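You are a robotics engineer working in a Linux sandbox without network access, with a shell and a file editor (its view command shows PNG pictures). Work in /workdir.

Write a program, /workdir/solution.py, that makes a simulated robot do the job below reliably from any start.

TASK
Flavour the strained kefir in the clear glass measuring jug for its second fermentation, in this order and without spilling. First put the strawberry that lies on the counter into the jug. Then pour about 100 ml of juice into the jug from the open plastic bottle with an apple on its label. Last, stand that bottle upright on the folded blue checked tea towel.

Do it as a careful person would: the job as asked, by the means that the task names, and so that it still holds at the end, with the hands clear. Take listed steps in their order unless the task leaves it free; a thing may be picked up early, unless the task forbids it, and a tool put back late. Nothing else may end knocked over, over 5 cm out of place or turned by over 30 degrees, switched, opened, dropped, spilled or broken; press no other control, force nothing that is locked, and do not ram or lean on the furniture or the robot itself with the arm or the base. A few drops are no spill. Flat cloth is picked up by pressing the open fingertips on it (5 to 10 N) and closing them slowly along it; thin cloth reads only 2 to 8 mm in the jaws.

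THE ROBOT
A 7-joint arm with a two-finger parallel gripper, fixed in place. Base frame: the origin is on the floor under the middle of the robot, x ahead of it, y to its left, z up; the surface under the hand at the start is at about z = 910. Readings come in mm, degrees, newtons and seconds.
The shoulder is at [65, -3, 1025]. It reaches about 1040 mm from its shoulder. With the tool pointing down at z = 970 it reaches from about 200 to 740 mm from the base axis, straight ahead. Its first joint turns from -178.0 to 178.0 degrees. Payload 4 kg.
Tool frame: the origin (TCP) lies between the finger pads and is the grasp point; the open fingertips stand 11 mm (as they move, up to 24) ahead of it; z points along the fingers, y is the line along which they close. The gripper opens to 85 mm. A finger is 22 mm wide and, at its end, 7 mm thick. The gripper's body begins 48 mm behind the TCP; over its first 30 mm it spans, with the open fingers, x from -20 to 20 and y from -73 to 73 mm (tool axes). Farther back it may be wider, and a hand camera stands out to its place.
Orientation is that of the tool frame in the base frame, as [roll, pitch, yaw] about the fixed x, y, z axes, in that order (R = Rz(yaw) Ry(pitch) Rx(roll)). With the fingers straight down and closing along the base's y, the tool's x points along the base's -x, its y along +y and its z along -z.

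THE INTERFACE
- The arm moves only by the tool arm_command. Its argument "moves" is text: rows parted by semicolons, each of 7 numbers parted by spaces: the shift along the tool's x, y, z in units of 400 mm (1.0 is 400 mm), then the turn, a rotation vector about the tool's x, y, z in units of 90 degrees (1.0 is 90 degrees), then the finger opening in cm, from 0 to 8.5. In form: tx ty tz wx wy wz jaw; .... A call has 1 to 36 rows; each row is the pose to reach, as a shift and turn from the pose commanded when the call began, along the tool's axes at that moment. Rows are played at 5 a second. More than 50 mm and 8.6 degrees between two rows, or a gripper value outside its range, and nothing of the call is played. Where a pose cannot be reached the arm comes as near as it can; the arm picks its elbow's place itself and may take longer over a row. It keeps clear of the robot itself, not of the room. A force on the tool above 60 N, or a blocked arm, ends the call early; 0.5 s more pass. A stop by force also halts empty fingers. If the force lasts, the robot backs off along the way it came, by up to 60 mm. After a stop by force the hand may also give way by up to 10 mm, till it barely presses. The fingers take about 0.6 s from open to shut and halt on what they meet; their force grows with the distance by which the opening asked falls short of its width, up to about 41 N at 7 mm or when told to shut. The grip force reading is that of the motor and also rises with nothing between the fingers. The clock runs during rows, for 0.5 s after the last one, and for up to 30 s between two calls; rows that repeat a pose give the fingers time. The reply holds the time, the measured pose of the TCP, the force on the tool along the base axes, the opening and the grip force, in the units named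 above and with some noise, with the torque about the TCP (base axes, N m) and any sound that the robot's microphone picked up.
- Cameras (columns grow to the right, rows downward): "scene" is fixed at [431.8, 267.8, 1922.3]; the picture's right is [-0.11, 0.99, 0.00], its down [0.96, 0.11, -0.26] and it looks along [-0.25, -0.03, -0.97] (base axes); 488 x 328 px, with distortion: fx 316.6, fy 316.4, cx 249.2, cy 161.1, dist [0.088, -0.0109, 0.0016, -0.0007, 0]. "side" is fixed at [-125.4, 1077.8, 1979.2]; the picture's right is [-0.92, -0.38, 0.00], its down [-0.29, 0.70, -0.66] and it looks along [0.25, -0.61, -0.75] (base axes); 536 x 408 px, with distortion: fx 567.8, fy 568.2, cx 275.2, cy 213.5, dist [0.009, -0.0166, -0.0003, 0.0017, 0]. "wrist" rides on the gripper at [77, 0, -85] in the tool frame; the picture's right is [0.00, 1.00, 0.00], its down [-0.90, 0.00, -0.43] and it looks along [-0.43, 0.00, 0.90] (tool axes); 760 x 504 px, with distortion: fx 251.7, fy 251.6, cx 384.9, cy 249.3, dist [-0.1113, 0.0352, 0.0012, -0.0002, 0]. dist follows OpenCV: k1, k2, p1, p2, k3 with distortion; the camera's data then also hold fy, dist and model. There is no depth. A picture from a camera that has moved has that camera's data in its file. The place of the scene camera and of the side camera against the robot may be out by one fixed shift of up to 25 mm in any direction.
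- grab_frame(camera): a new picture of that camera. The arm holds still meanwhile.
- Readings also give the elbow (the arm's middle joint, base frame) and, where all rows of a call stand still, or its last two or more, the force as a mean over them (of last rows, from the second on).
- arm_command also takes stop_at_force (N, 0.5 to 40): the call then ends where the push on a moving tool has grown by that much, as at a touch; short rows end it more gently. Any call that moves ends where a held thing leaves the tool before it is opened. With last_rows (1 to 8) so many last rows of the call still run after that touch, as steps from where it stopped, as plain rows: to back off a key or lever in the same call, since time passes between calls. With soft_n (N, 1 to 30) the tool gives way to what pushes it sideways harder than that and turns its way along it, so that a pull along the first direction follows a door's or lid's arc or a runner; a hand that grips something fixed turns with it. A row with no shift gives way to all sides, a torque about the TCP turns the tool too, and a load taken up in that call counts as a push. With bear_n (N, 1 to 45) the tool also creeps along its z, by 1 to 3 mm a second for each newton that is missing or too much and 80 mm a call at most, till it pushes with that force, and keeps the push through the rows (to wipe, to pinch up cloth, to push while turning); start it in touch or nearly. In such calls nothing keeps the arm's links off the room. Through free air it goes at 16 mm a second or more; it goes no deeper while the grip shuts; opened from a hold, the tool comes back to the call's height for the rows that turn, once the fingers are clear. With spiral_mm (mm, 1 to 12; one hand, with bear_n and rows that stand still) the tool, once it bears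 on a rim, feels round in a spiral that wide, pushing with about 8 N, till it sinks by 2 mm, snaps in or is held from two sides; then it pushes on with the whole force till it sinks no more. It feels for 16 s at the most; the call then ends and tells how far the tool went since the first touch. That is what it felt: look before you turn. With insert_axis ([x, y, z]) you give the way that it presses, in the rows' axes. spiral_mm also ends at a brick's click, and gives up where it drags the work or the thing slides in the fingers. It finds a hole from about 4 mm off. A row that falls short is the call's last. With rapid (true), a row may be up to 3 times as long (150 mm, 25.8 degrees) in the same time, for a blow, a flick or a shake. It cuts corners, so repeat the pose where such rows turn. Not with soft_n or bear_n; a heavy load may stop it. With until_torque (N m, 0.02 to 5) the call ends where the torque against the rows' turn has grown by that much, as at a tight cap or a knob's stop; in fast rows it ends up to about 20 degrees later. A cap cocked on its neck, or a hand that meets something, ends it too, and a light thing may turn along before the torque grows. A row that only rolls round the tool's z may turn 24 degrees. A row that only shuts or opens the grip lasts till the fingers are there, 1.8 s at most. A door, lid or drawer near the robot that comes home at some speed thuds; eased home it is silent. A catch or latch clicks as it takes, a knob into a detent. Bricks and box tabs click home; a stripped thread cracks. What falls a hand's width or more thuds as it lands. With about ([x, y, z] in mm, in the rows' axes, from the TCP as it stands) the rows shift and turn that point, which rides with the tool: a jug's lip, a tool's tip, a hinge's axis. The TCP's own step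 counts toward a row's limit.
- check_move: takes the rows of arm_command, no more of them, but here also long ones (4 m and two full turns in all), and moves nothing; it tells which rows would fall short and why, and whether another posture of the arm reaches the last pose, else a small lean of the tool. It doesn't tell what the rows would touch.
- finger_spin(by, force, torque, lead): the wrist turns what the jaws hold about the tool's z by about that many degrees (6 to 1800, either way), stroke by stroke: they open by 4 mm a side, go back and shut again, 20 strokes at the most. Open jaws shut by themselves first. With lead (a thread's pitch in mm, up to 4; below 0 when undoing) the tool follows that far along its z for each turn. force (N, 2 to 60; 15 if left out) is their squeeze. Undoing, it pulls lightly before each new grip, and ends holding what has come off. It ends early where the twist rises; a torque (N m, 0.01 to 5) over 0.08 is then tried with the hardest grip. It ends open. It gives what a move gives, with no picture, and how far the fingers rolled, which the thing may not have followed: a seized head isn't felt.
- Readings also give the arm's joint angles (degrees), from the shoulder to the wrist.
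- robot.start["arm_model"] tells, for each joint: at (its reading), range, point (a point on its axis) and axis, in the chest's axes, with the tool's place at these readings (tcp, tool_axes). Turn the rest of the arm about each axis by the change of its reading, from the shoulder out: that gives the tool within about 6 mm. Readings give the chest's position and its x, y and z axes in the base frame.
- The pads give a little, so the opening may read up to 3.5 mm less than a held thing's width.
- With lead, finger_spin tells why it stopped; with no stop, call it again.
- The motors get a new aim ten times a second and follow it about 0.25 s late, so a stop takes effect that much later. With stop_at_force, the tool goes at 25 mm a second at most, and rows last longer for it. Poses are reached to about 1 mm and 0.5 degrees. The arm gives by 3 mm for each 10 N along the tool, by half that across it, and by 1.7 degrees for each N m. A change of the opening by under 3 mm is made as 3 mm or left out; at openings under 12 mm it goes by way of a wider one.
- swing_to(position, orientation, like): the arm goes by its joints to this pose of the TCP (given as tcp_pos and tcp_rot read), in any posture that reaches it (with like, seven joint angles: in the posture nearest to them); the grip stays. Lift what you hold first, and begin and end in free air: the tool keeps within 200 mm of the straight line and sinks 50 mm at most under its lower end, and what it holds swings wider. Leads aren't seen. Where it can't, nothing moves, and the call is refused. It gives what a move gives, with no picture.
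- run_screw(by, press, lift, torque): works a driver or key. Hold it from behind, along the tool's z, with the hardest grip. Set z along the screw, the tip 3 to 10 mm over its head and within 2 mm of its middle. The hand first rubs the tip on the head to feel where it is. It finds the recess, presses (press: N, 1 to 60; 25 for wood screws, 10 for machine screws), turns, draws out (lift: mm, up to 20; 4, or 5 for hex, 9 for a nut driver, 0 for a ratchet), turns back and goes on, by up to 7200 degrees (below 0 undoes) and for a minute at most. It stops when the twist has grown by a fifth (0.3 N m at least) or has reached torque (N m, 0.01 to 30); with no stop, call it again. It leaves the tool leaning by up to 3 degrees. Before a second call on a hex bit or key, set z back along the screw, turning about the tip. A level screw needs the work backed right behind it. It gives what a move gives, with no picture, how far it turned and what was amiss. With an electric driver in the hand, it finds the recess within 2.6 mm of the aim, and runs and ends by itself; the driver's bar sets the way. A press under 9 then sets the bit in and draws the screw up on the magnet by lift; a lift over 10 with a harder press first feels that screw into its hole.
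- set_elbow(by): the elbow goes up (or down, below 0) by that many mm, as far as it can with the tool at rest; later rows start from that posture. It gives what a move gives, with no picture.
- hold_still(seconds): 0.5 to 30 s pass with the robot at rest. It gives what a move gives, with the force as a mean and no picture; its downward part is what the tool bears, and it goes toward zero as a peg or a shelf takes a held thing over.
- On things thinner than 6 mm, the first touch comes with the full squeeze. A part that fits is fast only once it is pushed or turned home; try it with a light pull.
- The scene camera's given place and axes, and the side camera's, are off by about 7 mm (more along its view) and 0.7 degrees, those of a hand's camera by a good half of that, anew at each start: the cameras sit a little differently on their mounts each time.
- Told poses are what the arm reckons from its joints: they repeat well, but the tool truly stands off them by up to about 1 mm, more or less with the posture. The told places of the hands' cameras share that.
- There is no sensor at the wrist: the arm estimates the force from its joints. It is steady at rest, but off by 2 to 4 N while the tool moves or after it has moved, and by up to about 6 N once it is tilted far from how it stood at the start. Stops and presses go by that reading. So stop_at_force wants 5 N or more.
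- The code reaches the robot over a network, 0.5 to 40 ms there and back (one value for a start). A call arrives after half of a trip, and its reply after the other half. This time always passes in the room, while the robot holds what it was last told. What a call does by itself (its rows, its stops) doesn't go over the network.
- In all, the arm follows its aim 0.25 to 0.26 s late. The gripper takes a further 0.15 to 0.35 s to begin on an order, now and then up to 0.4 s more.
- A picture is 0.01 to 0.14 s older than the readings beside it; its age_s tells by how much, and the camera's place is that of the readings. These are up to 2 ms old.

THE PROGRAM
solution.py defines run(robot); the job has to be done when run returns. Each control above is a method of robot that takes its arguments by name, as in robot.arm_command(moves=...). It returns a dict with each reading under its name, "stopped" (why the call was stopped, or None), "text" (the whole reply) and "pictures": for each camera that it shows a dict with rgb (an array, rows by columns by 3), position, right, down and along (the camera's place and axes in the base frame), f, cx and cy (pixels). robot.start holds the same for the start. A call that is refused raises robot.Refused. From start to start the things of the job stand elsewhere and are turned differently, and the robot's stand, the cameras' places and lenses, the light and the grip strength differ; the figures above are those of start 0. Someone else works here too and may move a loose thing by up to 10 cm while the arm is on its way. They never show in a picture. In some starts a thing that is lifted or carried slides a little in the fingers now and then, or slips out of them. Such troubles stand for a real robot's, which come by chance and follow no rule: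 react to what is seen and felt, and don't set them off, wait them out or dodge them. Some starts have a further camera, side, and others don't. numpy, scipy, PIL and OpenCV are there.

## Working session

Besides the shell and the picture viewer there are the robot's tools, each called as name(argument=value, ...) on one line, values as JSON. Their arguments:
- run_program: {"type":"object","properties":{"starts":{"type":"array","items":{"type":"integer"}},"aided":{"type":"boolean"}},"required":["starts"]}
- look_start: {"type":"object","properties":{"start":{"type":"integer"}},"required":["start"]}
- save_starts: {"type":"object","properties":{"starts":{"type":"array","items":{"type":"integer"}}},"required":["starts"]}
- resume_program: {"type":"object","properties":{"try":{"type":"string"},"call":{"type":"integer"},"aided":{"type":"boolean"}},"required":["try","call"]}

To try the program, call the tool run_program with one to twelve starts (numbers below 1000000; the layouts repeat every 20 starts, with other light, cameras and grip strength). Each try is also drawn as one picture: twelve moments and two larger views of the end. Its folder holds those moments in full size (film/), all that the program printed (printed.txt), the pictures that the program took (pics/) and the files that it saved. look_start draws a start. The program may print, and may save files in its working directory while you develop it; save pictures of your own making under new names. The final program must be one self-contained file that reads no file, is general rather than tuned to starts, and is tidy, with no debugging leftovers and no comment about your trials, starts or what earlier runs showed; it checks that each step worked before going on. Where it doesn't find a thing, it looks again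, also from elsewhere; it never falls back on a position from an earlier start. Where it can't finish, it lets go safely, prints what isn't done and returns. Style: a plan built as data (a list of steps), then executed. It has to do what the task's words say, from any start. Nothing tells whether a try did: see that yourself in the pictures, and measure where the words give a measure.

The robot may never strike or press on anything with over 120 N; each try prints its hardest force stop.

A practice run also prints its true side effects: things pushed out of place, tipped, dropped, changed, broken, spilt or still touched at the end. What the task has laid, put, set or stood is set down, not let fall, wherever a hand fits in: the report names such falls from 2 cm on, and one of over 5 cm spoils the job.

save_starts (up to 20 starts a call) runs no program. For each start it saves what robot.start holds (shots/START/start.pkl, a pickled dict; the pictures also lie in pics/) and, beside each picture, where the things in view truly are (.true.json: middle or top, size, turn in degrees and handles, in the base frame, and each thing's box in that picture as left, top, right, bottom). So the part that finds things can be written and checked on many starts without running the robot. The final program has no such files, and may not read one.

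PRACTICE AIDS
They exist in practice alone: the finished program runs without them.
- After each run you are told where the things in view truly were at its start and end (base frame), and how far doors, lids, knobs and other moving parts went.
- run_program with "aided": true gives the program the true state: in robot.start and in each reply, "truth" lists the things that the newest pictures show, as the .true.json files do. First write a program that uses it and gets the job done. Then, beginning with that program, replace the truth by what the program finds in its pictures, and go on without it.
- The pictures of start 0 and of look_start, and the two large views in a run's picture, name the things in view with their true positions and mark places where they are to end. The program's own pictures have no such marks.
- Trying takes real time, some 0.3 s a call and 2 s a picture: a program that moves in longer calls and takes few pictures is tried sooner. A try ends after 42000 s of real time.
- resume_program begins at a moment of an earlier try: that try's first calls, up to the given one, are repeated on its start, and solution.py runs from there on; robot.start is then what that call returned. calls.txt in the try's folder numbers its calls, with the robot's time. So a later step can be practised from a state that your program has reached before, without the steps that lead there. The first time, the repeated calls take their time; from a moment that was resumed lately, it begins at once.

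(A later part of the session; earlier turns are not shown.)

```bash
cd /workdir; cat > tmp/pv.py <<'E'
import sys,re,glob
for d in sorted(sum((glob.glob('/workdir/runs/'+a) for a in sys.argv[1:]),[])):
    t=open(d+'/printed.txt').read()
    if 'GAUGE' not in t: continue
    a,b=t.split('GAUGE',1); g=re.match(r' ([\d.]+) first (\d+) tilt ([\d.]+).*side=(-?1)',b).groups()
    L=lambda s:[int(x) for x in re.findall(r'HOLD \[.*?\] level [\d.]+ (\d+)',s)]
    H=re.findall(r'HOLD \[(.*?),.*?, (.*?)\]',a)[-1]
    be,af=L(a),L(b)
    af=[x for i,x in enumerate(af)]
    print(d.split('/')[-1].ljust(13),'gauge',g[0].rjust(5),'first',g[1],'tilt',g[2],'side',g[3].rjust(2),'hold',H[1].rjust(5),'before',be[-1:] ,'after',af[:4],'diff',be and af and be[-1]-sorted(af)[len(af)//2],'left-after',af and round(int(g[1])-float(g[0])-sorted(af)[len(af)//2]))
E
python3 tmp/pv.py '028*' '029*' '03*'; awk '/peek\/pour/,/GAUGE/' runs/033_start104/printed.txt | sed -E 's/ w .*//; s/wait\/meter\/pour//' | paste -sd' ' | sed -E 's/ ([0-9]+ (hold|arm))/\n\1/g' | sed -E 's/ +/ /g; s/t [0-9.]+ \[[^]]*\]//' | cut -c1-140
```

```text
028_start13   gauge  99.8 first 660 tilt 79.2 side  1 hold  16.8 before [] after [564, 564, 550, 552] diff [] left-after -4
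028_start31   gauge 101.9 first 638 tilt 80.1 side -1 hold  47.8 before [] after [544, 545] diff [] left-after -9
028_start33   gauge 100.0 first 662 tilt 79.1 side  1 hold  16.6 before [] after [565, 565, 516, 536] diff [] left-after -3
028_start36   gauge  99.2 first 591 tilt 81.5 side  1 hold  48.6 before [] after [498, 498, 492] diff [] left-after -6
028_start37   gauge  99.8 first 562 tilt 82.2 side  1 hold  18.1 before [546] after [453, 453, 462] diff 93 left-after 9
028_start56   gauge  99.2 first 474 tilt 85.1 side  1 hold  48.1 before [490] after [385, 385] diff 105 left-after -10
029_start26   gauge 100.1 first 690 tilt 78.0 side  1 hold  17.0 before [] after [577, 577, 554, 561] diff [] left-after 13
029_start27   gauge 100.1 first 662 tilt 79.1 side -1 hold  33.5 before [] after [559, 559, 554, 551] diff [] left-after 3
030_start22   gauge 101.4 first 652 tilt 79.4 side -1 hold  15.7 before [] after [562, 562, 562, 509] diff [] left-after -11
030_start35   gauge  99.4 first 659 tilt 79.2 side  1 hold  16.6 before [] after [562, 562, 562, 514] diff [] left-after -2
030_start41   gauge 101.5 first 686 tilt 78.6 side -1 hold  32.9 before [] after [575] diff [] left-after 10
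030_start76   gauge  99.1 first 653 tilt 79.3 side  1 hold  48.9 before [] after [546, 546, 546, 545] diff [] left-after 8
031_start100  gauge  98.3 first 682 tilt 78.6 side  1 hold  17.0 before [] after [577, 577, 531, 512] diff [] left-after 7
031_start101  gauge 101.3 first 500 tilt 84.2 side -1 hold  33.6 before [502] after [408, 408, 407] diff 94 left-after -9
031_start102  gauge 101.0 first 557 tilt 82.2 side -1 hold  16.8 before [494] after [413, 405, 403] diff 89 left-after 51
031_start103  gauge 101.7 first 638 tilt 80.1 side  1 hold  16.7 before [] after [532, 532, 534, 534] diff [] left-after 2
031_start104  gauge  99.0 first 547 tilt 82.8 side  1 hold  48.8 before [547] after [458, 458, 462, 458] diff 89 left-after -10
031_start105  gauge 101.5 first 567 tilt 82.0 side -1 hold  33.5 before [554] after [467, 467, 468] diff 87 left-after -2
031_start106  gauge 100.2 first 660 tilt 79.2 side  1 hold  16.0 before [] after [558, 558, 539, 542] diff [] left-after 2
031_start107  gauge  99.4 first 668 tilt 78.9 side -1 hold  33.4 before [] after [569, 569, 559, 561] diff [] left-after 0
031_start108  gauge 100.2 first 542 tilt 82.8 side  1 hold  17.6 before [505] after [440, 440, 437, 439] diff 65 left-after 2
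031_start109  gauge  99.2 first 540 tilt 83.0 side  1 hold  49.4 before [541] after [451, 451, 451] diff 90 left-after -10
032_start102  gauge  99.3 first 485 tilt 84.7 side -1 hold  18.3 before [491] after [398, 398] diff 93 left-after -12
032_start109  gauge  99.2 first 525 tilt 83.4 side -1 hold  38.1 before [537] after [436, 436] diff 101 left-after -10
032_start21   gauge  98.5 first 546 tilt 82.8 side -1 hold  35.5 before [552] after [448, 448, 443] diff 104 left-after 0
033_start102  gauge  99.6 first 485 tilt 84.7 side -1 hold  17.9 before [490] after [388, 388, 388, 393] diff 102 left-after -3
033_start104  gauge  99.8 first 567 tilt 82.0 side -1 hold  48.6 before [546] after [475, 475, 474] diff 71 left-after -8
033_start109  gauge  98.1 first 540 tilt 83.1 side -1 hold  34.0 before [537] after [451, 451, 455] diff 86 left-after -9
```

```bash
cd /workdir && cat build.sh && wc -l src/* && ls runs | tail -30 && cat src/50*
```

```text
#!/bin/bash
cd /workdir; cat src/*.py > solution.py
for f in "$@"; do cat dev/$f.py >> solution.py; done
python3 -m py_compile solution.py
  176 src/10_head.py
  190 src/20_arm.py
  158 src/30_view.py
   52 src/35_calib.py
  173 src/40_find.py
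   84 src/45_hold.py
   67 src/50_gauge.py
  202 src/55_scene.py
  344 src/60_job.py
   38 src/70_plan.py
 1484 total
028_start13
028_start31
028_start33
028_start36
028_start37
028_start56
029_start22
029_start24
029_start26
029_start27
030_start22
030_start35
030_start41
030_start76
031_start100
031_start101
031_start102
031_start103
031_start104
031_start105
031_start106
031_start107
031_start108
031_start109
032_start102
032_start109
032_start21
033_start102
033_start104
033_start109


# ---------------------------------------------------------------- measuring the juice

def bottle_room(tilt, head=0.0):
    """How much the bottle holds at a tilt, with the juice standing by a head over its lip."""
    y, z = np.meshgrid(np.arange(-35.5, 36), np.arange(3.5, BOTTLE_HEIGHT))
    half, power = bottle_shape(z)
    width = 2 * (half - WALL) * np.maximum(1 - np.abs(y / (half - WALL)) ** power, 0) ** (1 / power)
    over_lip = (z - BOTTLE_HEIGHT) * np.cos(np.radians(tilt)) - (y - MOUTH_RADIUS) * np.sin(np.radians(tilt))
    return float((width * np.clip(head - over_lip + 0.5, 0, 1)).sum() / 1000)


TILTS = np.arange(96.0, 55.0, -1.0)
ROOMS = np.array([bottle_room(tilt) for tilt in TILTS])


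def tilt_for(room):
    """The tilt at which the bottle holds no more than this."""
    return float(np.interp(room, ROOMS, TILTS))


class Gauge:
    """Reckons how much juice has left the bottle.

    It follows many guesses at the bottle's first content by the law of flow over a weir, and trusts those that
    match the weight lost while the arm stands still. Each move shifts the force reading, so it starts a new count.
    """

    def __init__(self, content, doubt, tilt, clock):
        self.first = np.arange(150.0, 820.0, 2.0)
        self.left = self.first.copy()
        self.misfit = 1.5 * np.log1p(((self.first - content) / doubt) ** 2)
        self.clock, self.tilt, self.force, self.tares = clock, tilt, np.zeros(3), []

    def outflow(self, seconds):
        """What runs out in the coming seconds, for each guess."""
        room = bottle_room(self.tilt)
        excess, area = np.maximum(self.left - room, 0), (bottle_room(self.tilt, 4) - room) / 4
        return excess - excess / (1 + WEIR / area ** 2 * excess * seconds)

    def advance(self, clock):
        self.left, self.clock = self.left - self.outflow(clock - self.clock), clock

    def moved(self, clock, tilt):
        """Takes note of a move that has just ended in a tilt."""
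        self.advance(max(self.clock, clock - 0.35))
        self.tilt, self.tares = tilt, []

    def weigh(self, clock, force):
        """Takes the mean force of the last half second. One that has jumped sideways has shifted, as after a move."""
        self.advance(clock - 0.25)
        earlier = self.tares if apart(force, self.force) < 0.09 else []
        tare = force[2] * ML_PER_NEWTON + self.left
        if earlier:
            self.misfit += 2.5 * np.log1p(((tare - np.mean(earlier, axis=0)) / 4) ** 2)
        self.force, self.tares = force, [*earlier, tare]

    def expected(self, values):
        return float(np.average(values, weights=np.exp(self.misfit.min() - self.misfit)))

    def volume(self, later):
        """What will have run out some seconds from now."""
        return self.expected(self.first - self.left + self.outflow(later))

    def sluggish(self):
        return len(self.tares) > 2 and self.expected(self.outflow(1.0)) < 3.0
```

```bash
cd /workdir && cat src/60* src/70*
```

```text
# ---------------------------------------------------------------- the steps

SURVEYS = (((-40, -6, 28, 62), 80), ((-55, -25, 10, 45, 68), 68), ((-45, -20, 5, 30, 55), 88))
# For a close look at each thing: the height to aim at, the distance and the dip.
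VIEWPOINTS = {"strawberry": (BERRY_MIDDLE, 260, 80), "jug": (KEFIR_HEIGHT, 280, 80),
              "bottle": (LABEL_TOP, 300, 58), "towel": (TOWEL_HEIGHT, 380, 70)}


class Job(Scene):
    """The steps of the job, and how far it has come."""

    def __init__(self, robot):
        super().__init__(Arm(robot))
        self.surveys = itertools.cycle(SURVEYS)
        self.calibrated = False
        self.carried, self.taken_from = None, None
        self.way_out, self.blind_spots = [], set()
        self.berry_in_jug, self.bottle_on_towel = False, False
        self.poured = 0.0

    # ---- looking

    def view_of(self, picture):
        balls = hand_balls(self.arm.jaw)
        if self.carried == "strawberry":
            balls = np.vstack([balls, (0, 0, 12, 24)])
        return View(picture, self.rig, moved_balls(self.arm.measured(), balls))

    def look(self):
        """Takes a picture. A held bottle is checked in it, and then left out of it."""
        view = self.view_of(self.arm.robot.grab_frame(camera="wrist")["pictures"]["wrist"])
        if self.hold is None:
            return view
        self.hold.follow(view, self.arm.measured())
        return view.without(moved_balls(self.arm.measured() @ self.hold.pose, bottle_core()))

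    def missing(self):
        settled = (self.carried, "strawberry" if self.berry_in_jug else None)
        return [name for name in FINDERS if name not in self.things and name not in settled]

    def note(self, name, found):
        """Keeps the place of a thing that was looked for. Returns whether it was found."""
        if found:
            self.things[name] = found
            if name == "strawberry" and "jug" in self.things:
                self.berry_in_jug = apart(found.place, self.things["jug"].place) < KEFIR_RADIUS + 5
        return found is not None

    def search(self, name, views, patch):
        """Looks for a thing on a patch of the counter."""
        if name != "bottle" and "bottle" in self.things:
            views = [view.without(moved_balls(pose(self.things["bottle"].place), bottle_core())) for view in views]
        rise = (15 * self.berry_in_jug + self.poured) / JUG_ML_PER_MM
        return self.note(name, find_jug(views, patch, rise) if name == "jug" else FINDERS[name](views, patch))

    def spot(self, name, view):
        """Looks for a thing near where it was."""
        before = self.things[name]
        if name == "bottle":
            return self.note(name, track_bottle(view, before, 110))
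        patch = Patch(before.place, 270 if name == "towel" else 200, 1.5, before.place[2])
        patch.wanted = patch.within(before.place, 130)
        return self.search(name, [view], patch)

    def locate(self, name):
        """Has a close look at a thing, if need be from several sides, and at the tall things near it."""
        height, distance, dip = VIEWPOINTS[name]
        place = self.things[name].place
        near = [other for other in ("bottle", "jug")
                if other != name and other in self.things and apart(self.things[other].place, place) < 300]
        for further, aside in ((0, 0), (70, 30), (140, -30)):
            try:
                choice = self.viewpoint(name, place + height * UP, distance + further, dip, aside)
            except NoWay:
                continue
            self.travel(choice.joints)
            view = self.look()
            for other in near:
                self.spot(other, view)
            if self.spot(name, view):
                return
        del self.things[name]
        raise Setback(f"the {name} is no longer where it was")

    def survey(self):
        """Looks over the counter from high up, works out how the hand's camera sits, and finds what is missing."""
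        self.put_back()
        azimuths, dip = next(self.surveys)
        start = self.arm.robot.start
        views = [self.view_of(start["pictures"]["wrist"])] if self.arm.reading is start else []
        for azimuth in azimuths if self.outward(self.arm.aim[:3, 3]) < 20 else azimuths[::-1]:
            target = self.model.base + 500 * heading(azimuth) + self.rig.counter * UP
            self.travel(self.model.posture(looking_at(target, 500, azimuth, dip)))
            views.append(self.look())
        if not self.calibrated:
            calibrate(self.rig, views)
            self.calibrated = True
        patch = Patch((420, 60), 760, 2.5, self.rig.counter)
        patch.wanted = patch.within(self.model.base, 830) & ~patch.within(self.model.base, 230)
        unseen = [name for name in self.missing() if not self.search(name, views, patch)]
        if unseen:
            raise Setback(f"not seen: {', '.join(unseen)}")

    # ---- getting there and away

    def travel(self, joints):
        """Takes the hand through free air. Where it can, it stays above the bottle, which may have been moved."""
        self.arm.travel(joints, self.obstacles(floor=BOTTLE_HEIGHT), self.obstacles())

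    def approach(self, name, choice):
        """Goes along the chosen poses to a thing. It looks from each but the last, and corrects the next by that.

        Where the thing does not show at its place, it looks from elsewhere. If the thing has not moved after all,
        the next approach does without that look.
        """
        planned = self.things[name]
        self.travel(choice.joints)
        for count, goal in enumerate(choice.poses):
            self.go(shifted(goal, self.things[name].place - planned.place), step=12, angle=4)
            self.way_out = [earlier[:3, 3] - goal[:3, 3] for earlier in choice.poses[:count]][::-1]
            if goal is choice.poses[-1] or (name, count) in self.blind_spots:
                continue
            if not (self.spot(name, self.look()) and self.stays(name, planned)):
                self.things[name] = planned
                self.leave()
                self.locate(name)
                if self.stays(name, planned):
                    self.blind_spots.add((name, count))
                raise Setback(f"the {name} did not show at its place")

    def stays(self, name, before):
        """Whether a thing still stands as it did."""
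        thing, fold = self.things[name], 4 if name == "bottle" else 2
        return apart(thing.place, before.place) < 12 and abs(wrap(fold * (thing.yaw - before.yaw))) < fold * 20

    def go(self, *waypoints, **options):
        """Moves, and checks that the arm got there and still has what it carries."""
        arrived = self.arm.move(*waypoints, **options)
        self.check_grip()
        if not arrived:
            raise Setback(f"the arm did not get through ({self.arm.reading['stopped'] or 'out of reach'})")

    def leave(self):
        """Takes the hand back out to free air."""
        start, way, self.way_out = self.arm.aim, self.way_out, []
        if way:
            self.arm.move(*(shifted(start, shift) for shift in way), step=15)

    def check_grip(self):
        """Notices when the carried thing has left the fingers. It is then looked for under the hand."""
        name, reading = self.carried, self.arm.reading
        if name is None or reading["grip_force"] > 0.7:
            return
        self.things[name] = self.taken_from._replace(place=np.append(self.arm.measured()[:2, 3], self.rig.counter))
        back = -100 * self.arm.aim[:3, 2]
        self.carried, self.hold, self.way_out = None, None, [back, back + 100 * UP] if self.hold else self.way_out
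        raise Setback(f"the {name} has slipped out of the fingers")

    def recover(self, trouble):
        """After a setback: opens an empty hand and takes it out to free air, or starts afresh from a dead end."""
        with contextlib.suppress(Setback, self.arm.robot.Refused):
            if self.carried:
                self.arm.wait(0.5)
                self.check_grip()
            if isinstance(trouble, NoWay):
                self.put_back()
        if not self.carried and self.arm.jaw < BERRY_OPENING:
            self.arm.set_jaw(self.arm.jaw + 8)
        elif not self.carried and self.arm.jaw > BERRY_OPENING:
            self.arm.set_jaw(OPEN)
        self.leave()

    def put_back(self):
        """Sets a held bottle down where it was taken from."""
        if self.carried == "bottle":
            self.set_down(self.taken_from.place)

    def let_go(self):
        """Sets down whatever is in the hand, where it was taken from."""
        self.put_back()
        if self.carried == "strawberry":
            self.things["strawberry"] = self.taken_from
            choice = self.berry_grasp()
            self.travel(choice.joints)
            self.arm.move(*choice.poses, step=12, stop_at_force=7)
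            self.arm.set_jaw(BERRY_OPENING)
            self.carried = None
            self.arm.move(*choice.poses[-2::-1])

    # ---- the strawberry

    def pick_berry(self):
        self.arm.set_jaw(BERRY_OPENING)
        self.locate("strawberry")
        if self.berry_in_jug:
            return
        self.approach("strawberry", self.berry_grasp())
        for width in (BERRY_GRIP, BERRY_GRIP, BERRY_GRIP - 2):
            self.arm.set_jaw(42)
            self.arm.set_jaw(width)
            if self.arm.reading["grip_force"] > 2:
                break
        else:
            raise Setback("the fingers missed the strawberry")
        self.carried, self.taken_from = "strawberry", self.things.pop("strawberry")
        self.leave()
        self.check_grip()

    def put_berry(self):
        self.approach("jug", self.berry_release())
        self.arm.set_jaw(self.arm.jaw + 7)
        self.carried = None
        self.leave()
        self.things["strawberry"] = self.things["jug"]
        if not (self.spot("strawberry", self.look()) and self.berry_in_jug):
            self.locate("strawberry")

    # ---- the bottle

    def take_bottle(self):
        self.arm.set_jaw(OPEN)
        self.locate("bottle")
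        self.approach("bottle", self.bottle_grasp())
        self.arm.set_jaw(74, BOTTLE_GRIP)
        if not BOTTLE_GRIP + 1.5 < self.arm.reading["gripper_width"] < 76:
            raise Setback("the fingers did not close on the bottle's faces")
        tool, place = self.arm.measured(), self.things["bottle"].place
        azimuth = bearing(tool[:3, 2])
        across = heading(azimuth + 90)
        self.hold = Hold(tool, pose(place - across * (across @ (place - tool[:3, 3]))) @ turn("z", azimuth))
        self.carried, self.taken_from = "bottle", self.things.pop("bottle")
        self.look()
        self.go(shifted(self.arm.aim, 10 * UP), step=5)
        self.go(self.carrying(place, azimuth), step=15)
        way, self.way_out = self.way_out, []
        self.look()
        if not self.hold.is_firm():
            self.lower(place, azimuth, way)
            raise Setback("the bottle has slid in the fingers")

    def check_hold(self):
        """Sets the bottle down for a new grip once it has slid too far."""
        if not self.hold.is_firm():
            self.put_back()
            raise Setback("the bottle has slid in the fingers")

    def carry_to(self, goal):
        self.go(*self.way_to(goal), step=25, angle=5)

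    def peek(self, name, stance=None, azimuth=None):
        """Looks past the held bottle at a thing, if need be from elsewhere too, and checks that it has not moved."""
        planned = self.things[name]
        target = planned.place + VIEWPOINTS[name][0] * UP
        for wider, aside in ((0.0, 0), (0.35, -25), (0.5, 25)):
            if wider or not stance:
                stance = self.peeking_stance(target, (stance.azimuth if stance else azimuth) + aside, wider)
            self.carry_to(self.peeking(target, stance, wider))
            if self.spot(name, self.look()):
                if wider or apart(self.things[name].place, planned.place) > 20:
                    raise Setback(f"the {name} has been moved")
                return
        del self.things[name]
        raise Setback(f"the {name} is no longer where it was")

    def pour(self):
        """Pours by weight, then checks by the level in the righted bottle. Too little leads to another pour."""
        before, earlier = self.hold.content, self.poured
        content, doubt = (before, 30) if before else (640 - earlier, 50)
        stance = self.pouring_stance(tilt_for(content - 220))
        self.peek("jug", stance)
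        self.check_hold()
        tilts = np.linspace(SAFE_TILT, tilt_for(content + 2 * doubt), 8)
        self.hold.level = None
        try:
            self.go(*(self.pouring(stance, tilt) for tilt in tilts), step=15)
            left = self.meter(stance, Gauge(content, doubt, tilts[-1], self.arm.reading["clock"]))
        finally:
            if self.hold:
                self.arm.move(*(self.pouring(stance, tilt) for tilt in tilts[::-1]), step=20)
                self.arm.move(self.way_to(self.arm.aim)[0], step=20, angle=4)
        self.arm.wait(2.0)
        self.check_grip()
        self.look()
        after = self.hold.content
        if before and after and before - after < self.poured - earlier - 50 and after < left - 25:
            self.poured = earlier + max(before - after, 0)
            raise Setback("the level shows that too little has run out")
        self.check_hold()

    def meter(self, stance, gauge):
        """Tilts the bottle on whenever the flow is slow, until enough has run out. Returns what should be left."""
        wanted = JUICE_WANTED - self.poured
        try:
            while gauge.volume(1.3) < wanted and gauge.tilt < TILTS.max():
                if gauge.sluggish() and gauge.volume(5.0) < wanted:
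                    tilt = tilt_for(bottle_room(gauge.tilt) - np.clip(wanted - gauge.volume(0), 20, 45))
                    self.go(self.pouring(stance, tilt))
                    gauge.moved(self.arm.reading["clock"], tilt)
                self.arm.wait(0.5)
                self.check_grip()
                gauge.weigh(self.arm.reading["clock"], self.arm.reading["mean force"])
        finally:
            self.poured += gauge.volume(0.8)
        return gauge.expected(gauge.left)

    def set_down(self, place):
        """Carries the held bottle to a place and stands it there."""
        azimuth, way = self.setting_down(place)
        self.carry_to(self.carrying(place, azimuth))
        self.look()
        self.lower(place, azimuth, way)

    def lower(self, place, azimuth, way):
        """Stands the bottle on the place under it, by touch, and takes the hand away."""
        self.way_out = [(CARRY_HEIGHT - 40) * UP]
        self.arm.move(self.standing(place + 30 * UP, azimuth), step=15, angle=3, stop_at_force=15)
        self.check_grip()
        self.look()
        for allowed in (12, 35):  # an early touch counts only if it comes again
            self.arm.move(self.standing(place - 28 * UP, azimuth), step=2.5, stop_at_force=7)
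            self.check_grip()
            foot = (self.arm.measured() @ self.hold.pose)[:3, 3]
            if self.arm.reading["stopped"] and foot[2] < place[2] + allowed:
                break
        else:
            raise Setback("the bottle did not touch down at the expected height")
        self.arm.set_jaw(68, 74, OPEN)
        self.things["bottle"] = Thing(np.append(foot[:2], place[2]), azimuth)
        self.carried, self.hold, self.way_out = None, None, way
        self.leave()
        above = shifted(self.arm.aim, 60 * UP)
        self.arm.move(above, above @ turn("y", -30), step=20)

    def stand_bottle(self):
        self.peek("towel", azimuth=self.setting_down(self.things["towel"].place + TOWEL_HEIGHT * UP)[0])
        self.set_down(self.things["towel"].place + TOWEL_HEIGHT * UP)
        view = self.look()
        for name in [name for name in ("bottle", "towel") if not self.spot(name, view)]:
            self.locate(name)
        self.bottle_on_towel = apart(self.things["bottle"].place, self.things["towel"].place) < 42
        if not self.bottle_on_towel:
            raise Setback("the bottle does not stand well on the towel")


# ---------------------------------------------------------------- the plan

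Step = namedtuple("Step", "task action done tries")

PLAN = [
    Step("find the things", Job.survey, lambda job: not job.missing(), 5),
    Step("pick up the strawberry", Job.pick_berry, lambda job: job.berry_in_jug or job.carried == "strawberry", 8),
    Step("put the strawberry into the jug", Job.put_berry, lambda job: job.berry_in_jug, 8),
    Step("pick up the bottle", Job.take_bottle, lambda job: job.bottle_on_towel or job.carried == "bottle", 8),
    Step("pour the juice", Job.pour, lambda job: job.poured > JUICE_WANTED - JUICE_SLACK, 6),
    Step("stand the bottle on the towel", Job.stand_bottle, lambda job: job.bottle_on_towel, 6),
]


def run(robot):
    """Always works on the first step that is not done, so that a setback leads back to the step that mends it."""
    job, tries = Job(robot), Counter()
    while True:
        step = next((step for step in PLAN if not step.done(job)), None)
        if step is None:
            print(f"Done: the strawberry and about {job.poured:.0f} ml of juice are in the jug, "
                  "and the bottle stands on the towel.")
            return
        if tries[step.task] == step.tries:
            break
        tries[step.task] += 1
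        try:
            step.action(job)
        except (Setback, robot.Refused) as trouble:
            print(f"Trying to {step.task}: {trouble}.")
            job.recover(trouble)
    try:
        job.let_go()
    except (Setback, robot.Refused) as trouble:
        print(f"Trying to let go: {trouble}.")
    print("Not done: " + "; ".join(step.task for step in PLAN if not step.done(job)) + ".")
```

```bash
cd /workdir && cat dev/spy.py; cat tmp/pv.py; ls runs/031_start108; cat runs/031_start108/printed.txt | cut -c1-220 | head -150
```

```text
import json,inspect,traceback,time
STATE={}; LOG=[]
NAMES={'strawberry':'strawberry','jug':'glass measuring jug','bottle':'apple juice bottle','towel':'folded tea towel'}
def _r(v): return [round(float(x),1) for x in v]
def true_thing(name):
    t=STATE['truth'].get(NAMES[name])
    if not t: return None
    p=np.array(t['centre'],float); p[2]=910
    if name=='jug': p-=16*heading(t['yaw'])
    return Thing(p,t['yaw'])
class Spy:
    def __init__(s,r):
        s._r=r; s.start=r.start; s.Refused=r.Refused; s.n=0; s.last=r.start; STATE['truth']={}; s.seen(r.start)
    def seen(s,rep):
        for t in rep.get('truth',[]) or []:
            o=STATE['truth'].get(t['name']); job=STATE.get('job')
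            if o and t['name'] in NAMES.values() and np.linalg.norm(np.subtract(o['centre'],t['centre']))>2.5 and not (job and NAMES.get(job.carried)==t['name']):
                print('   TRUTH',t['name'],o['centre'],'->',t['centre'],t['yaw'],t['tilt'])
            STATE['truth'][t['name']]=t
    def __getattr__(s,name):
        f=getattr(s._r,name)
        def call(**kw):
            who=[x.function for x in inspect.stack(0)[1:10] if x.function not in('<lambda>','<genexpr>','<listcomp>','<module>','call','run','play','move','must_move','swing','look','go','w')][:3]
            try: rep=f(**kw)
            except s._r.Refused as e:
                print('REFUSED',name,who,e); raise
            s.n+=1; s.seen(rep); job=STATE.get('job')
            if name=='grab_frame':
                LOG.append(dict(n=s.n,cam=kw['camera'],who=who,tcp=s.last['tcp_pos'],rot=s.last['tcp_rot'],jaw=job.arm.jaw,held=job.hold and job.hold.pose.tolist(),carried=job.carried,poured=job.poured,
                    truth={k:v for k,v in STATE['truth'].items()},now=[t['name'] for t in rep.get('truth',[]) or []]))
                json.dump(LOG,open('log.json','w')); print(s.n,'PIC',len(LOG)-1,*who)
            elif 'tcp_pos' in rep:
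                s.last=rep
                extra=[l for l in rep['text'].split('\n') if not l.startswith(('chest','elbow','joint','tcp_','clock','wrist_force','mean force','moment','grip'))]
                print(s.n,name[:5],'/'.join(who),'t',rep['clock'],rep['tcp_pos'],'F',rep.get('mean force',rep['wrist_force']),'w',rep['gripper_width'],rep['grip_force'],'q',[round(v) for v in rep['joint angles']],*extra)
            return rep
        return call
def _after(cls,fn,g):
    f=getattr(cls,fn)
    def w(self,*a,**k):
        out=f(self,*a,**k); g(self,out,*a,**k); return out
    setattr(cls,fn,w)
def _found(job,ok,name,*a,**k):
    t=true_thing(name); f=job.things.get(name)
    if not ok: print('   SEE',name,'NONE')
    else: print('   SEE',name,_r(f.place),f.yaw and round(f.yaw),*(('err',_r((f.place-t.place)[:2]),f.yaw and round(wrap(f.yaw-t.yaw))) if t else ()))
def _held(h,out,view,tool):
    t=STATE['truth'].get(NAMES['bottle']); B=tool@h.pose
    print('   HOLD',_r(h.pose[:3,3]),'level',h.level and round(h.level,1),h.level and round(h.content),*(('err',_r(carry(np.linalg.inv(B),t['centre'])-116.5*UP),'tilt',round(np.degrees(np.arccos(min(1,B[2,2])))),t['tilt']) if t else ()))
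_after(Job,'__init__',lambda job,o,r: STATE.update(job=job))
_after(Job,'spot',_found); _after(Job,'search',lambda j,ok,name,views,p: len(views)>1 and _found(j,ok,name))
_after(Hold,'follow',_held)
_after(Job,'meter',lambda j,o,st,g: print('   GAUGE %.1f first %.0f tilt %.1f'%(j.poured,g.expected(g.first),g.tilt),st))
_after(Job,'pour',lambda j,o: print('   poured %.1f'%j.poured,'left',j.hold.content and round(j.hold.content)))
_after(Gauge,'weigh',lambda g,o,c,f: print('      g t %.1f tilt %.2f vol %.1f first %.0f flow %.1f'%(c,g.tilt,g.volume(0),g.expected(g.first),g.expected(g.outflow(1.)))))
_cal=calibrate
def calibrate(rig,views):
    _cal(rig,views); print('   RIG',_r(rig.mount[:3,3]),_r(Rotation.from_matrix(rig.mount[:3,:3]).as_rotvec(degrees=True)),round(rig.counter,1),rig.hue)
_run=run
def run(robot):
    t=time.process_time()
    try: _run(Spy(robot))
    except Exception: print(traceback.format_exc())
    print('CPU',time.process_time()-t)
    print('\n'*3+' '*3000)
import sys,re,glob
for d in sorted(sum((glob.glob('/workdir/runs/'+a) for a in sys.argv[1:]),[])):
    t=open(d+'/printed.txt').read()
    if 'GAUGE' not in t: continue
    a,b=t.split('GAUGE',1); g=re.match(r' ([\d.]+) first (\d+) tilt ([\d.]+).*side=(-?1)',b).groups()
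    L=lambda s:[int(x) for x in re.findall(r'HOLD \[.*?\] level [\d.]+ (\d+)',s)]
    H=re.findall(r'HOLD \[(.*?),.*?, (.*?)\]',a)[-1]
    be,af=L(a),L(b)
    af=[x for i,x in enumerate(af)]
    print(d.split('/')[-1].ljust(13),'gauge',g[0].rjust(5),'first',g[1],'tilt',g[2],'side',g[3].rjust(2),'hold',H[1].rjust(5),'before',be[-1:] ,'after',af[:4],'diff',be and af and be[-1]-sorted(af)[len(af)//2],'left-after',af and round(int(g[1])-float(g[0])-sorted(af)[len(af)//2]))
calls.txt
film
film.png
log.json
pics
printed.txt
rig.pkl
solution.py
1 swing travel/travel/survey t 2.9 [287.8, -273.9, 1235.6] F [-0.2, -1.0, 0.1] w 85.3 0.0 q [-32, 1, 20, 71, -2, 99, -82]
2 swing travel/travel/survey t 5.7 [320.4, -264.7, 1261.1] F [-1.2, -2.3, 0.0] w 85.3 0.0 q [-28, -3, 17, 72, 0, 93, -42]
3 swing travel/travel/survey t 8.5 [353.1, -246.1, 1292.0] F [-0.4, -1.8, -0.3] w 85.3 0.1 q [-35, -6, 5, 73, 1, 87, 0]
4 PIC 0 survey _run_code _run_module_as_main
5 swing travel/travel/survey t 10.8 [440.8, -39.7, 1291.6] F [-1.1, -1.9, -1.0] w 85.3 0.1 q [-9, -6, -2, 73, 0, 86, 0]
6 PIC 1 survey _run_code _run_module_as_main
7 swing travel/travel/survey t 13.1 [398.8, 180.2, 1292.2] F [-1.0, -1.9, -0.6] w 85.3 0.1 q [25, -6, -2, 72, 0, 87, 0]
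8 PIC 2 survey _run_code _run_module_as_main
9 swing travel/travel/survey t 15.4 [239.5, 338.6, 1291.7] F [-0.1, -1.3, -1.2] w 85.3 0.1 q [60, -6, -2, 73, 0, 87, 0]
10 PIC 3 survey _run_code _run_module_as_main
   RIG [-5.4, 2.1, -8.8] [-0.5, 0.2, -0.3] 910.0 [0.17155278 0.39402682]
   SEE bottle [448.9, -430.9, 910.0] 12
   SEE jug [513.6, -156.3, 910.0] 0.0
   SEE towel [405.0, 310.6, 910.0] 51
   SEE strawberry [542.6, -449.1, 910.0] 56
11 arm_c set_jaw/pick_berry/_run_code t 22.4 [239.5, 338.6, 1291.7] F [-0.19, -1.31, -1.09] w 56.4 0.2 q [60, -6, -2, 73, 0, 87, 0]
12 swing travel/travel/locate t 25.6 [536.9, 97.6, 1191.0] F [-1.2, -1.2, -0.8] w 56.1 0.1 q [25, 11, 0, 73, 21, 81, -45]
13 swing travel/travel/locate t 28.6 [549.5, -313.7, 1099.9] F [-0.6, -1.6, 0.5] w 56.4 0.0 q [-13, 29, -2, 73, 44, 75, -91]
14 PIC 4 locate pick_berry _run_code
   SEE bottle [448.0, -430.9, 910.0] 11
   SEE jug NONE
   SEE strawberry [544.4, -447.6, 910.0] 63
15 swing travel/travel/approach t 31.5 [560.3, -415.3, 1026.8] F [-0.2, -0.9, 0.5] w 56.4 0.1 q [-22, 50, 3, 44, 34, 88, -94]
16 arm_c approach/pick_berry/_run_code t 32.3 [560.4, -415.1, 1026.7] F [0.3, -0.9, 0.8] w 56.1 0.0 q [-22, 49, 3, 44, 34, 88, -94]
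17 PIC 5 approach pick_berry _run_code
   SEE strawberry [543.9, -448.3, 910.0] 65
18 arm_c approach/pick_berry/_run_code t 33.9 [560.3, -415.1, 976.2] F [-0.3, -0.9, 1.3] w 56.1 0.0 q [-22, 51, 4, 51, 34, 81, -98]
19 PIC 6 approach pick_berry _run_code
   SEE strawberry [543.9, -448.1, 910.0] 66
20 arm_c approach/pick_berry/_run_code t 35.6 [546.7, -442.0, 935.7] F [-0.5, -1.9, 0.2] w 56.1 0.0 q [-25, 52, 3, 55, 35, 75, -100]
21 arm_c set_jaw/pick_berry/_run_code t 36.8 [546.6, -442.0, 935.7] F [-0.81, -1.66, 0.87] w 42.2 0.0 q [-25, 53, 3, 55, 35, 76, -100]
22 arm_c set_jaw/pick_berry/_run_code t 38.7 [546.7, -441.9, 935.9] F [-0.84, -1.62, 1.24] w 31.3 8.2 q [-25, 53, 3, 55, 35, 76, -100]
23 arm_c leave/pick_berry/_run_code t 41.0 [560.4, -415.7, 1027.3] F [-0.2, -1.8, 0.4] w 31.3 8.6 q [-22, 50, 4, 44, 33, 88, -94]
24 swing travel/travel/approach t 43.9 [509.3, -131.3, 1105.6] F [-0.1, -1.2, -0.7] w 31.3 8.5 q [-16, 22, 1, 69, 0, 90, -63]
25 arm_c approach/put_berry/_run_code t 44.6 [509.4, -131.4, 1105.7] F [0.18, -1.42, -0.95] w 31.3 8.4 q [-16, 22, 1, 68, 0, 90, -63]
26 PIC 7 approach put_berry _run_code
   SEE jug [514.3, -157.8, 910.0] 0.0
27 arm_c approach/put_berry/_run_code t 46.5 [511.4, -143.2, 1051.1] F [-1.1, -1.8, 0.0] w 31.3 8.1 q [-17, 23, 1, 77, -1, 80, -62]
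28 PIC 8 approach put_berry _run_code
   SEE jug [514.4, -156.8, 910.0] 0.0
29 arm_c approach/put_berry/_run_code t 48.6 [514.1, -157.2, 978.7] F [0.1, -1.6, -1.0] w 31.3 8.6 q [-18, 26, 2, 85, -1, 69, -60]
30 arm_c set_jaw/put_berry/_run_code t 49.7 [513.7, -156.9, 979.6] F [-0.39, -1.62, -0.72] w 35.4 0.0 q [-18, 26, 2, 85, -1, 69, -60]
31 arm_c leave/put_berry/_run_code t 52.1 [509.6, -131.9, 1106.1] F [-0.4, -2.3, 0.0] w 35.4 0.0 q [-15, 21, 2, 69, -1, 90, -63]
32 PIC 9 put_berry _run_code _run_module_as_main
   SEE strawberry [501.5, -131.1, 910.0] 120
33 arm_c set_jaw/take_bottle/_run_code t 54.0 [509.7, -132.0, 1105.9] F [-0.61, -1.55, -0.31] w 85.3 0.1 q [-15, 21, 2, 69, -1, 90, -63]
34 swing travel/travel/locate t 57.3 [405.5, -291.8, 1184.2] F [-1.7, -1.7, 0.0] w 85.3 0.0 q [-11, -3, 3, 104, 49, 60, -77]
35 PIC 10 locate take_bottle _run_code
   SEE jug NONE
   SEE bottle [449.4, -430.1, 910.0] 14
36 swing travel/travel/approach t 61.6 [570.2, -423.9, 1327.3] F [-2.3, -1.2, -1.2] w 85.3 0.1 q [-31, 7, 5, 92, 73, 11, -78]
37 swing travel/travel/approach t 64.8 [595.4, -455.8, 1317.1] F [-2.7, 0.2, -1.2] w 85.3 0.0 q [-53, 18, 4, 80, 98, -39, -81]
38 swing travel/travel/approach t 68.0 [420.4, -437.6, 1183.0] F [-1.9, -0.9, -0.9] w 85.3 0.1 q [-75, 28, 4, 69, 123, -88, -83]
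39 arm_c approach/take_bottle/_run_code t 68.8 [420.7, -437.6, 1183.0] F [-1.9, -0.88, -0.83] w 85.3 0.1 q [-75, 28, 4, 68, 123, -88, -83]
40 PIC 11 approach take_bottle _run_code
   SEE bottle [447.1, -429.7, 910.0] 10
41 arm_c approach/take_bottle/_run_code t 71.5 [353.5, -452.2, 1108.3] F [-1.6, -1.6, -1.7] w 85.3 0.0 q [-91, 40, -1, 86, 107, -95, -52]
42 PIC 12 approach take_bottle _run_code
   SEE bottle [447.9, -430.1, 910.0] 14
43 arm_c approach/take_bottle/_run_code t 74.1 [354.2, -452.4, 1017.6] F [-1.9, 0.3, -1.1] w 85.3 0.1 q [-91, 48, -2, 90, 108, -91, -41]
44 PIC 13 approach take_bottle _run_code
   SEE bottle [447.9, -429.6, 910.0] 14
45 arm_c approach/take_bottle/_run_code t 76.2 [401.1, -441.1, 1008.0] F [-2.2, -0.1, -2.3] w 85.3 0.0 q [-87, 49, -3, 92, 104, -86, -39]
46 PIC 14 approach take_bottle _run_code
   SEE bottle [449.8, -428.5, 910.0] 14
47 arm_c approach/take_bottle/_run_code t 78.2 [448.9, -428.3, 998.0] F [-2.3, 0.5, -1.2] w 85.3 0.1 q [-82, 49, -4, 93, 100, -81, -38]
48 arm_c set_jaw/take_bottle/_run_code t 80.5 [448.5, -429.1, 999.0] F [-2.23, -0.48, 0.04] w 66.3 27.6 q [-82, 49, -4, 93, 100, -82, -38]
49 PIC 15 take_bottle _run_code _run_module_as_main
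   HOLD [-87.5, 0.0, 16.5] level 113.0 507
50 arm_c take_bottle/_run_code/_run_module_as_main t 81.7 [448.7, -429.1, 1007.7] F [-2.1, -1.6, -8.1] w 66.3 27.6 q [-82, 48, -4, 93, 101, -82, -40]
51 arm_c take_bottle/_run_code/_run_module_as_main t 83.8 [449.1, -428.9, 1124.0] F [-1.4, -1.0, -8.3] w 66.3 25.4 q [-83, 37, -5, 88, 102, -84, -55]
52 PIC 16 take_bottle _run_code _run_module_as_main
   HOLD [-93.4, 0.0, 17.6] level 112.5 505
53 arm_c carry_to/peek/pour t 89.1 [466.0, -273.0, 1124.9] F [-1.4, 0.2, -6.9] w 66.3 25.4 q [-75, 12, -7, 121, 93, -63, -4]
54 PIC 17 peek pour _run_code
   HOLD [-93.4, 0.0, 17.6] level 112.5 505
   SEE jug [514.3, -156.5, 910.0] 0.0
55 arm_c pour/_run_code/_run_module_as_main t 92.7 [541.9, -307.9, 1049.2] F [-2.5, -0.2, -7.0] w 66.6 25.9 q [-68, 38, -9, 123, 65, -74, 63]
56 hold_ wait/meter/pour t 93.7 [541.7, -308.0, 1049.5] F [-2.32, -0.44, -7.02] w 66.6 25.5 q [-68, 38, -9, 123, 66, -74, 63]
      g t 93.7 tilt 77.88 vol 0.3 first 505 flow 0.3
57 hold_ wait/meter/pour t 94.8 [541.7, -307.9, 1049.4] F [-2.31, -0.41, -7.02] w 66.6 25.9 q [-68, 38, -9, 123, 66, -74, 63]
      g t 94.8 tilt 77.88 vol 0.0 first 501 flow 0.0
58 hold_ wait/meter/pour t 95.8 [541.7, -307.9, 1049.4] F [-2.32, -0.46, -7.03] w 66.6 26.0 q [-68, 38, -9, 123, 66, -74, 63]
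      g t 95.8 tilt 77.88 vol 0.0 first 501 flow 0.0
59 arm_c meter/pour t 96.5 [542.1, -308.0, 1043.7] F [-0.6, -0.4, -7.6] w 66.6 26.1 q [-68, 39, -9, 123, 65, -75, 66]
60 hold_ wait/meter/pour t 97.6 [542.0, -308.1, 1044.2] F [-0.7, -0.55, -7.61] w 66.6 25.3 q [-68, 39, -9, 123, 65, -75, 66]
      g t 97.6 tilt 79.32 vol 0.4 first 501 flow 0.2
61 hold_ wait/meter/pour t 98.6 [542.0, -308.1, 1044.1] F [-0.72, -0.55, -7.59] w 66.6 25.4 q [-68, 39, -9, 123, 65, -75, 66]
      g t 98.6 tilt 79.32 vol 0.7 first 503 flow 0.2
62 hold_ wait/meter/pour t 99.6 [542.0, -308.1, 1044.1] F [-0.74, -0.54, -7.59] w 66.6 26.6 q [-68, 39, -9, 123, 65, -75, 66]
      g t 99.6 tilt 79.32 vol 0.6 first 501 flow 0.2
63 arm_c meter/pour t 100.4 [542.1, -308.2, 1044.7] F [-3.2, -0.7, -7.4] w 66.6 26.7 q [-68, 40, -9, 123, 65, -76, 68]
64 hold_ wait/meter/pour t 101.4 [542.1, -308.3, 1044.6] F [-3.1, -0.62, -7.56] w 66.6 26.3 q [-68, 40, -9, 123, 65, -76, 67]
      g t 101.4 tilt 80.72 vol 3.8 first 501 flow 2.2
65 hold_ wait/meter/pour t 102.5 [542.1, -308.3, 1044.6] F [-3.09, -0.66, -7.55] w 66.6 25.4 q [-68, 40, -9, 123, 65, -76, 67]
      g t 102.5 tilt 80.72 vol 2.9 first 489 flow 1.0
66 hold_ wait/meter/pour t 103.5 [542.1, -308.3, 1044.6] F [-3.11, -0.66, -7.56] w 66.6 25.9 q [-68, 40, -9, 123, 65, -76, 67]
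      g t 103.5 tilt 80.72 vol 1.8 first 477 flow 0.5
67 arm_c meter/pour t 104.2 [542.0, -308.5, 1046.7] F [-1.3, -0.6, -7.9] w 66.6 25.7 q [-68, 39, -9, 123, 65, -76, 69]
68 hold_ wait/meter/pour t 105.3 [542.2, -308.5, 1045.9] F [-1.37, -1.48, -6.32] w 66.6 26.3 q [-68, 39, -9, 123, 65, -76, 69]
      g t 105.3 tilt 82.13 vol 8.5 first 477 flow 4.2
69 hold_ wait/meter/pour t 106.3 [542.2, -308.5, 1046.0] F [-1.36, -1.51, -6.18] w 66.6 25.9 q [-68, 39, -9, 123, 65, -76, 69]
      g t 106.3 tilt 82.13 vol 19.3 first 496 flow 4.6
70 hold_ wait/meter/pour t 107.4 [542.2, -308.5, 1045.9] F [-1.35, -1.5, -6.1] w 66.6 25.9 q [-68, 39, -9, 123, 65, -76, 69]
      g t 107.4 tilt 82.13 vol 32.3 first 508 flow 4.3
71 hold_ wait/meter/pour t 108.4 [542.2, -308.5, 1046.0] F [-1.37, -1.51, -6.04] w 66.6 25.6 q [-68, 39, -9, 123, 65, -76, 69]
      g t 108.4 tilt 82.13 vol 45.7 first 520 flow 4.0
72 hold_ wait/meter/pour t 109.5 [542.2, -308.5, 1046.0] F [-1.36, -1.5, -5.99] w 66.6 26.0 q [-68, 39, -9, 123, 65, -76, 69]
      g t 109.5 tilt 82.13 vol 58.6 first 529 flow 3.4
73 hold_ wait/meter/pour t 110.5 [542.2, -308.5, 1046.0] F [-1.36, -1.5, -5.93] w 66.6 25.4 q [-68, 39, -9, 123, 65, -76, 69]
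      g t 110.5 tilt 82.13 vol 69.3 first 537 flow 3.0
74 hold_ wait/meter/pour t 111.5 [542.2, -308.5, 1046.0] F [-1.36, -1.51, -5.89] w 66.6 25.6 q [-68, 39, -9, 123, 65, -76, 69]
      g t 111.5 tilt 82.13 vol 77.5 first 543 flow 2.6
75 arm_c meter/pour t 112.3 [542.4, -307.6, 1047.2] F [-2.2, -0.4, -6.5] w 66.6 25.9 q [-68, 39, -9, 123, 65, -76, 69]
76 hold_ wait/meter/pour t 113.3 [542.4, -307.7, 1046.8] F [-2.15, -0.41, -6.39] w 66.6 25.3 q [-68, 39, -9, 123, 65, -76, 69]
      g t 113.3 tilt 82.83 vol 86.2 first 543 flow 4.9
77 hold_ wait/meter/pour t 114.4 [542.4, -307.7, 1046.9] F [-2.16, -0.4, -6.34] w 66.6 25.7 q [-68, 39, -9, 123, 65, -76, 69]
      g t 114.4 tilt 82.83 vol 91.5 first 543 flow 3.9
78 hold_ wait/meter/pour t 115.4 [542.4, -307.7, 1046.9] F [-2.14, -0.42, -6.31] w 66.6 26.1 q [-68, 39, -9, 123, 65, -76, 69]
      g t 115.4 tilt 82.83 vol 95.0 first 543 flow 3.3
79 hold_ wait/meter/pour t 116.5 [542.4, -307.7, 1046.9] F [-2.14, -0.42, -6.29] w 66.6 25.6 q [-68, 39, -9, 123, 65, -76, 69]
      g t 116.5 tilt 82.83 vol 97.9 first 542 flow 2.7
   GAUGE 100.2 first 542 tilt 82.8 Stance(azimuth=10.960957521717813, side=1)
80 arm_c pour/_run_code/_run_module_as_main t 118.6 [540.7, -299.1, 1063.7] F [-1.3, -0.3, -6.9] w 66.6 25.3 q [-71, 33, -12, 121, 72, -67, 22]
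81 arm_c pour/_run_code/_run_module_as_main t 121.5 [541.6, -303.7, 1130.2] F [-2.3, 0.2, -5.7] w 66.3 25.1 q [-74, 26, -14, 108, 89, -66, -46]
82 hold_ wait/pour/_run_code t 124.1 [541.8, -303.3, 1129.8] F [-2.07, -0.05, -5.5] w 66.3 25.1 q [-74, 27, -14, 109, 89, -66, -46]
83 PIC 18 pour _run_code _run_module_as_main
   HOLD [-93.1, 0.0, 17.5] level 98.5 440
84 arm_c carry_to/peek/stand_bottle t 132.3 [524.5, 240.4, 1124.2] F [1.8, -2.0, -4.0] w 66.3 25.4 q [-32, 35, -40, 93, 125, -68, -20]
85 PIC 19 peek stand_bottle _run_code
   HOLD [-93.1, 0.0, 17.5] level 98.5 440
   SEE towel [405.7, 309.3, 910.0] 51
86 arm_c carry_to/set_down/stand_bottle t 137.0 [405.3, 307.8, 1129.1] F [0.4, -0.9, -4.9] w 66.3 25.4 q [-28, 29, -40, 112, 110, -70, -48]
87 PIC 20 set_down stand_bottle _run_code
   HOLD [-104.7, 0.0, 19.5] level 97.8 437
88 arm_c set_down/stand_bottle/_run_code t 138.6 [404.9, 308.1, 1063.3] F [0.9, -0.4, -4.5] w 66.3 25.6 q [-26, 38, -38, 116, 109, -64, -37]
89 PIC 21 set_down stand_bottle _run_code
   HOLD [-108.2, 0.0, 20.1] level 98.2 439
90 arm_c set_down/stand_bottle/_run_code t 142.1 [406.0, 307.8, 1035.6] F [0.0, -1.5, -4.0] w 66.3 25.2 q [-25, 42, -38, 117, 109, -62, -33] stopped in row 14: the force on the tool changed by as much as was asked; the c
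91 arm_c set_jaw/set_down/stand_bottle t 143.9 [406.0, 308.1, 1035.1] F [0.02, -0.94, -0.45] w 85.3 0.0 q [-25, 42, -38, 117, 109, -62, -32]
92 arm_c leave/set_down/stand_bottle t 147.2 [417.1, 213.2, 1145.2] F [0.9, -0.6, 0.6] w 85.3 0.0 q [-38, 29, -35, 107, 118, -83, -51]
93 arm_c set_down/stand_bottle/_run_code t 149.4 [417.7, 213.7, 1205.2] F [0.4, -1.2, 1.1] w 85.3 0.0 q [-30, 13, -33, 86, 137, -88, -83]
94 PIC 22 stand_bottle _run_code _run_module_as_main
   SEE bottle [407.5, 305.6, 927.0] 97
   SEE towel [405.0, 310.4, 910.0] 51
Done: the strawberry and about 100 ml of juice are in the jug, and the bottle stands on the towel.
CPU 16.458674577
```

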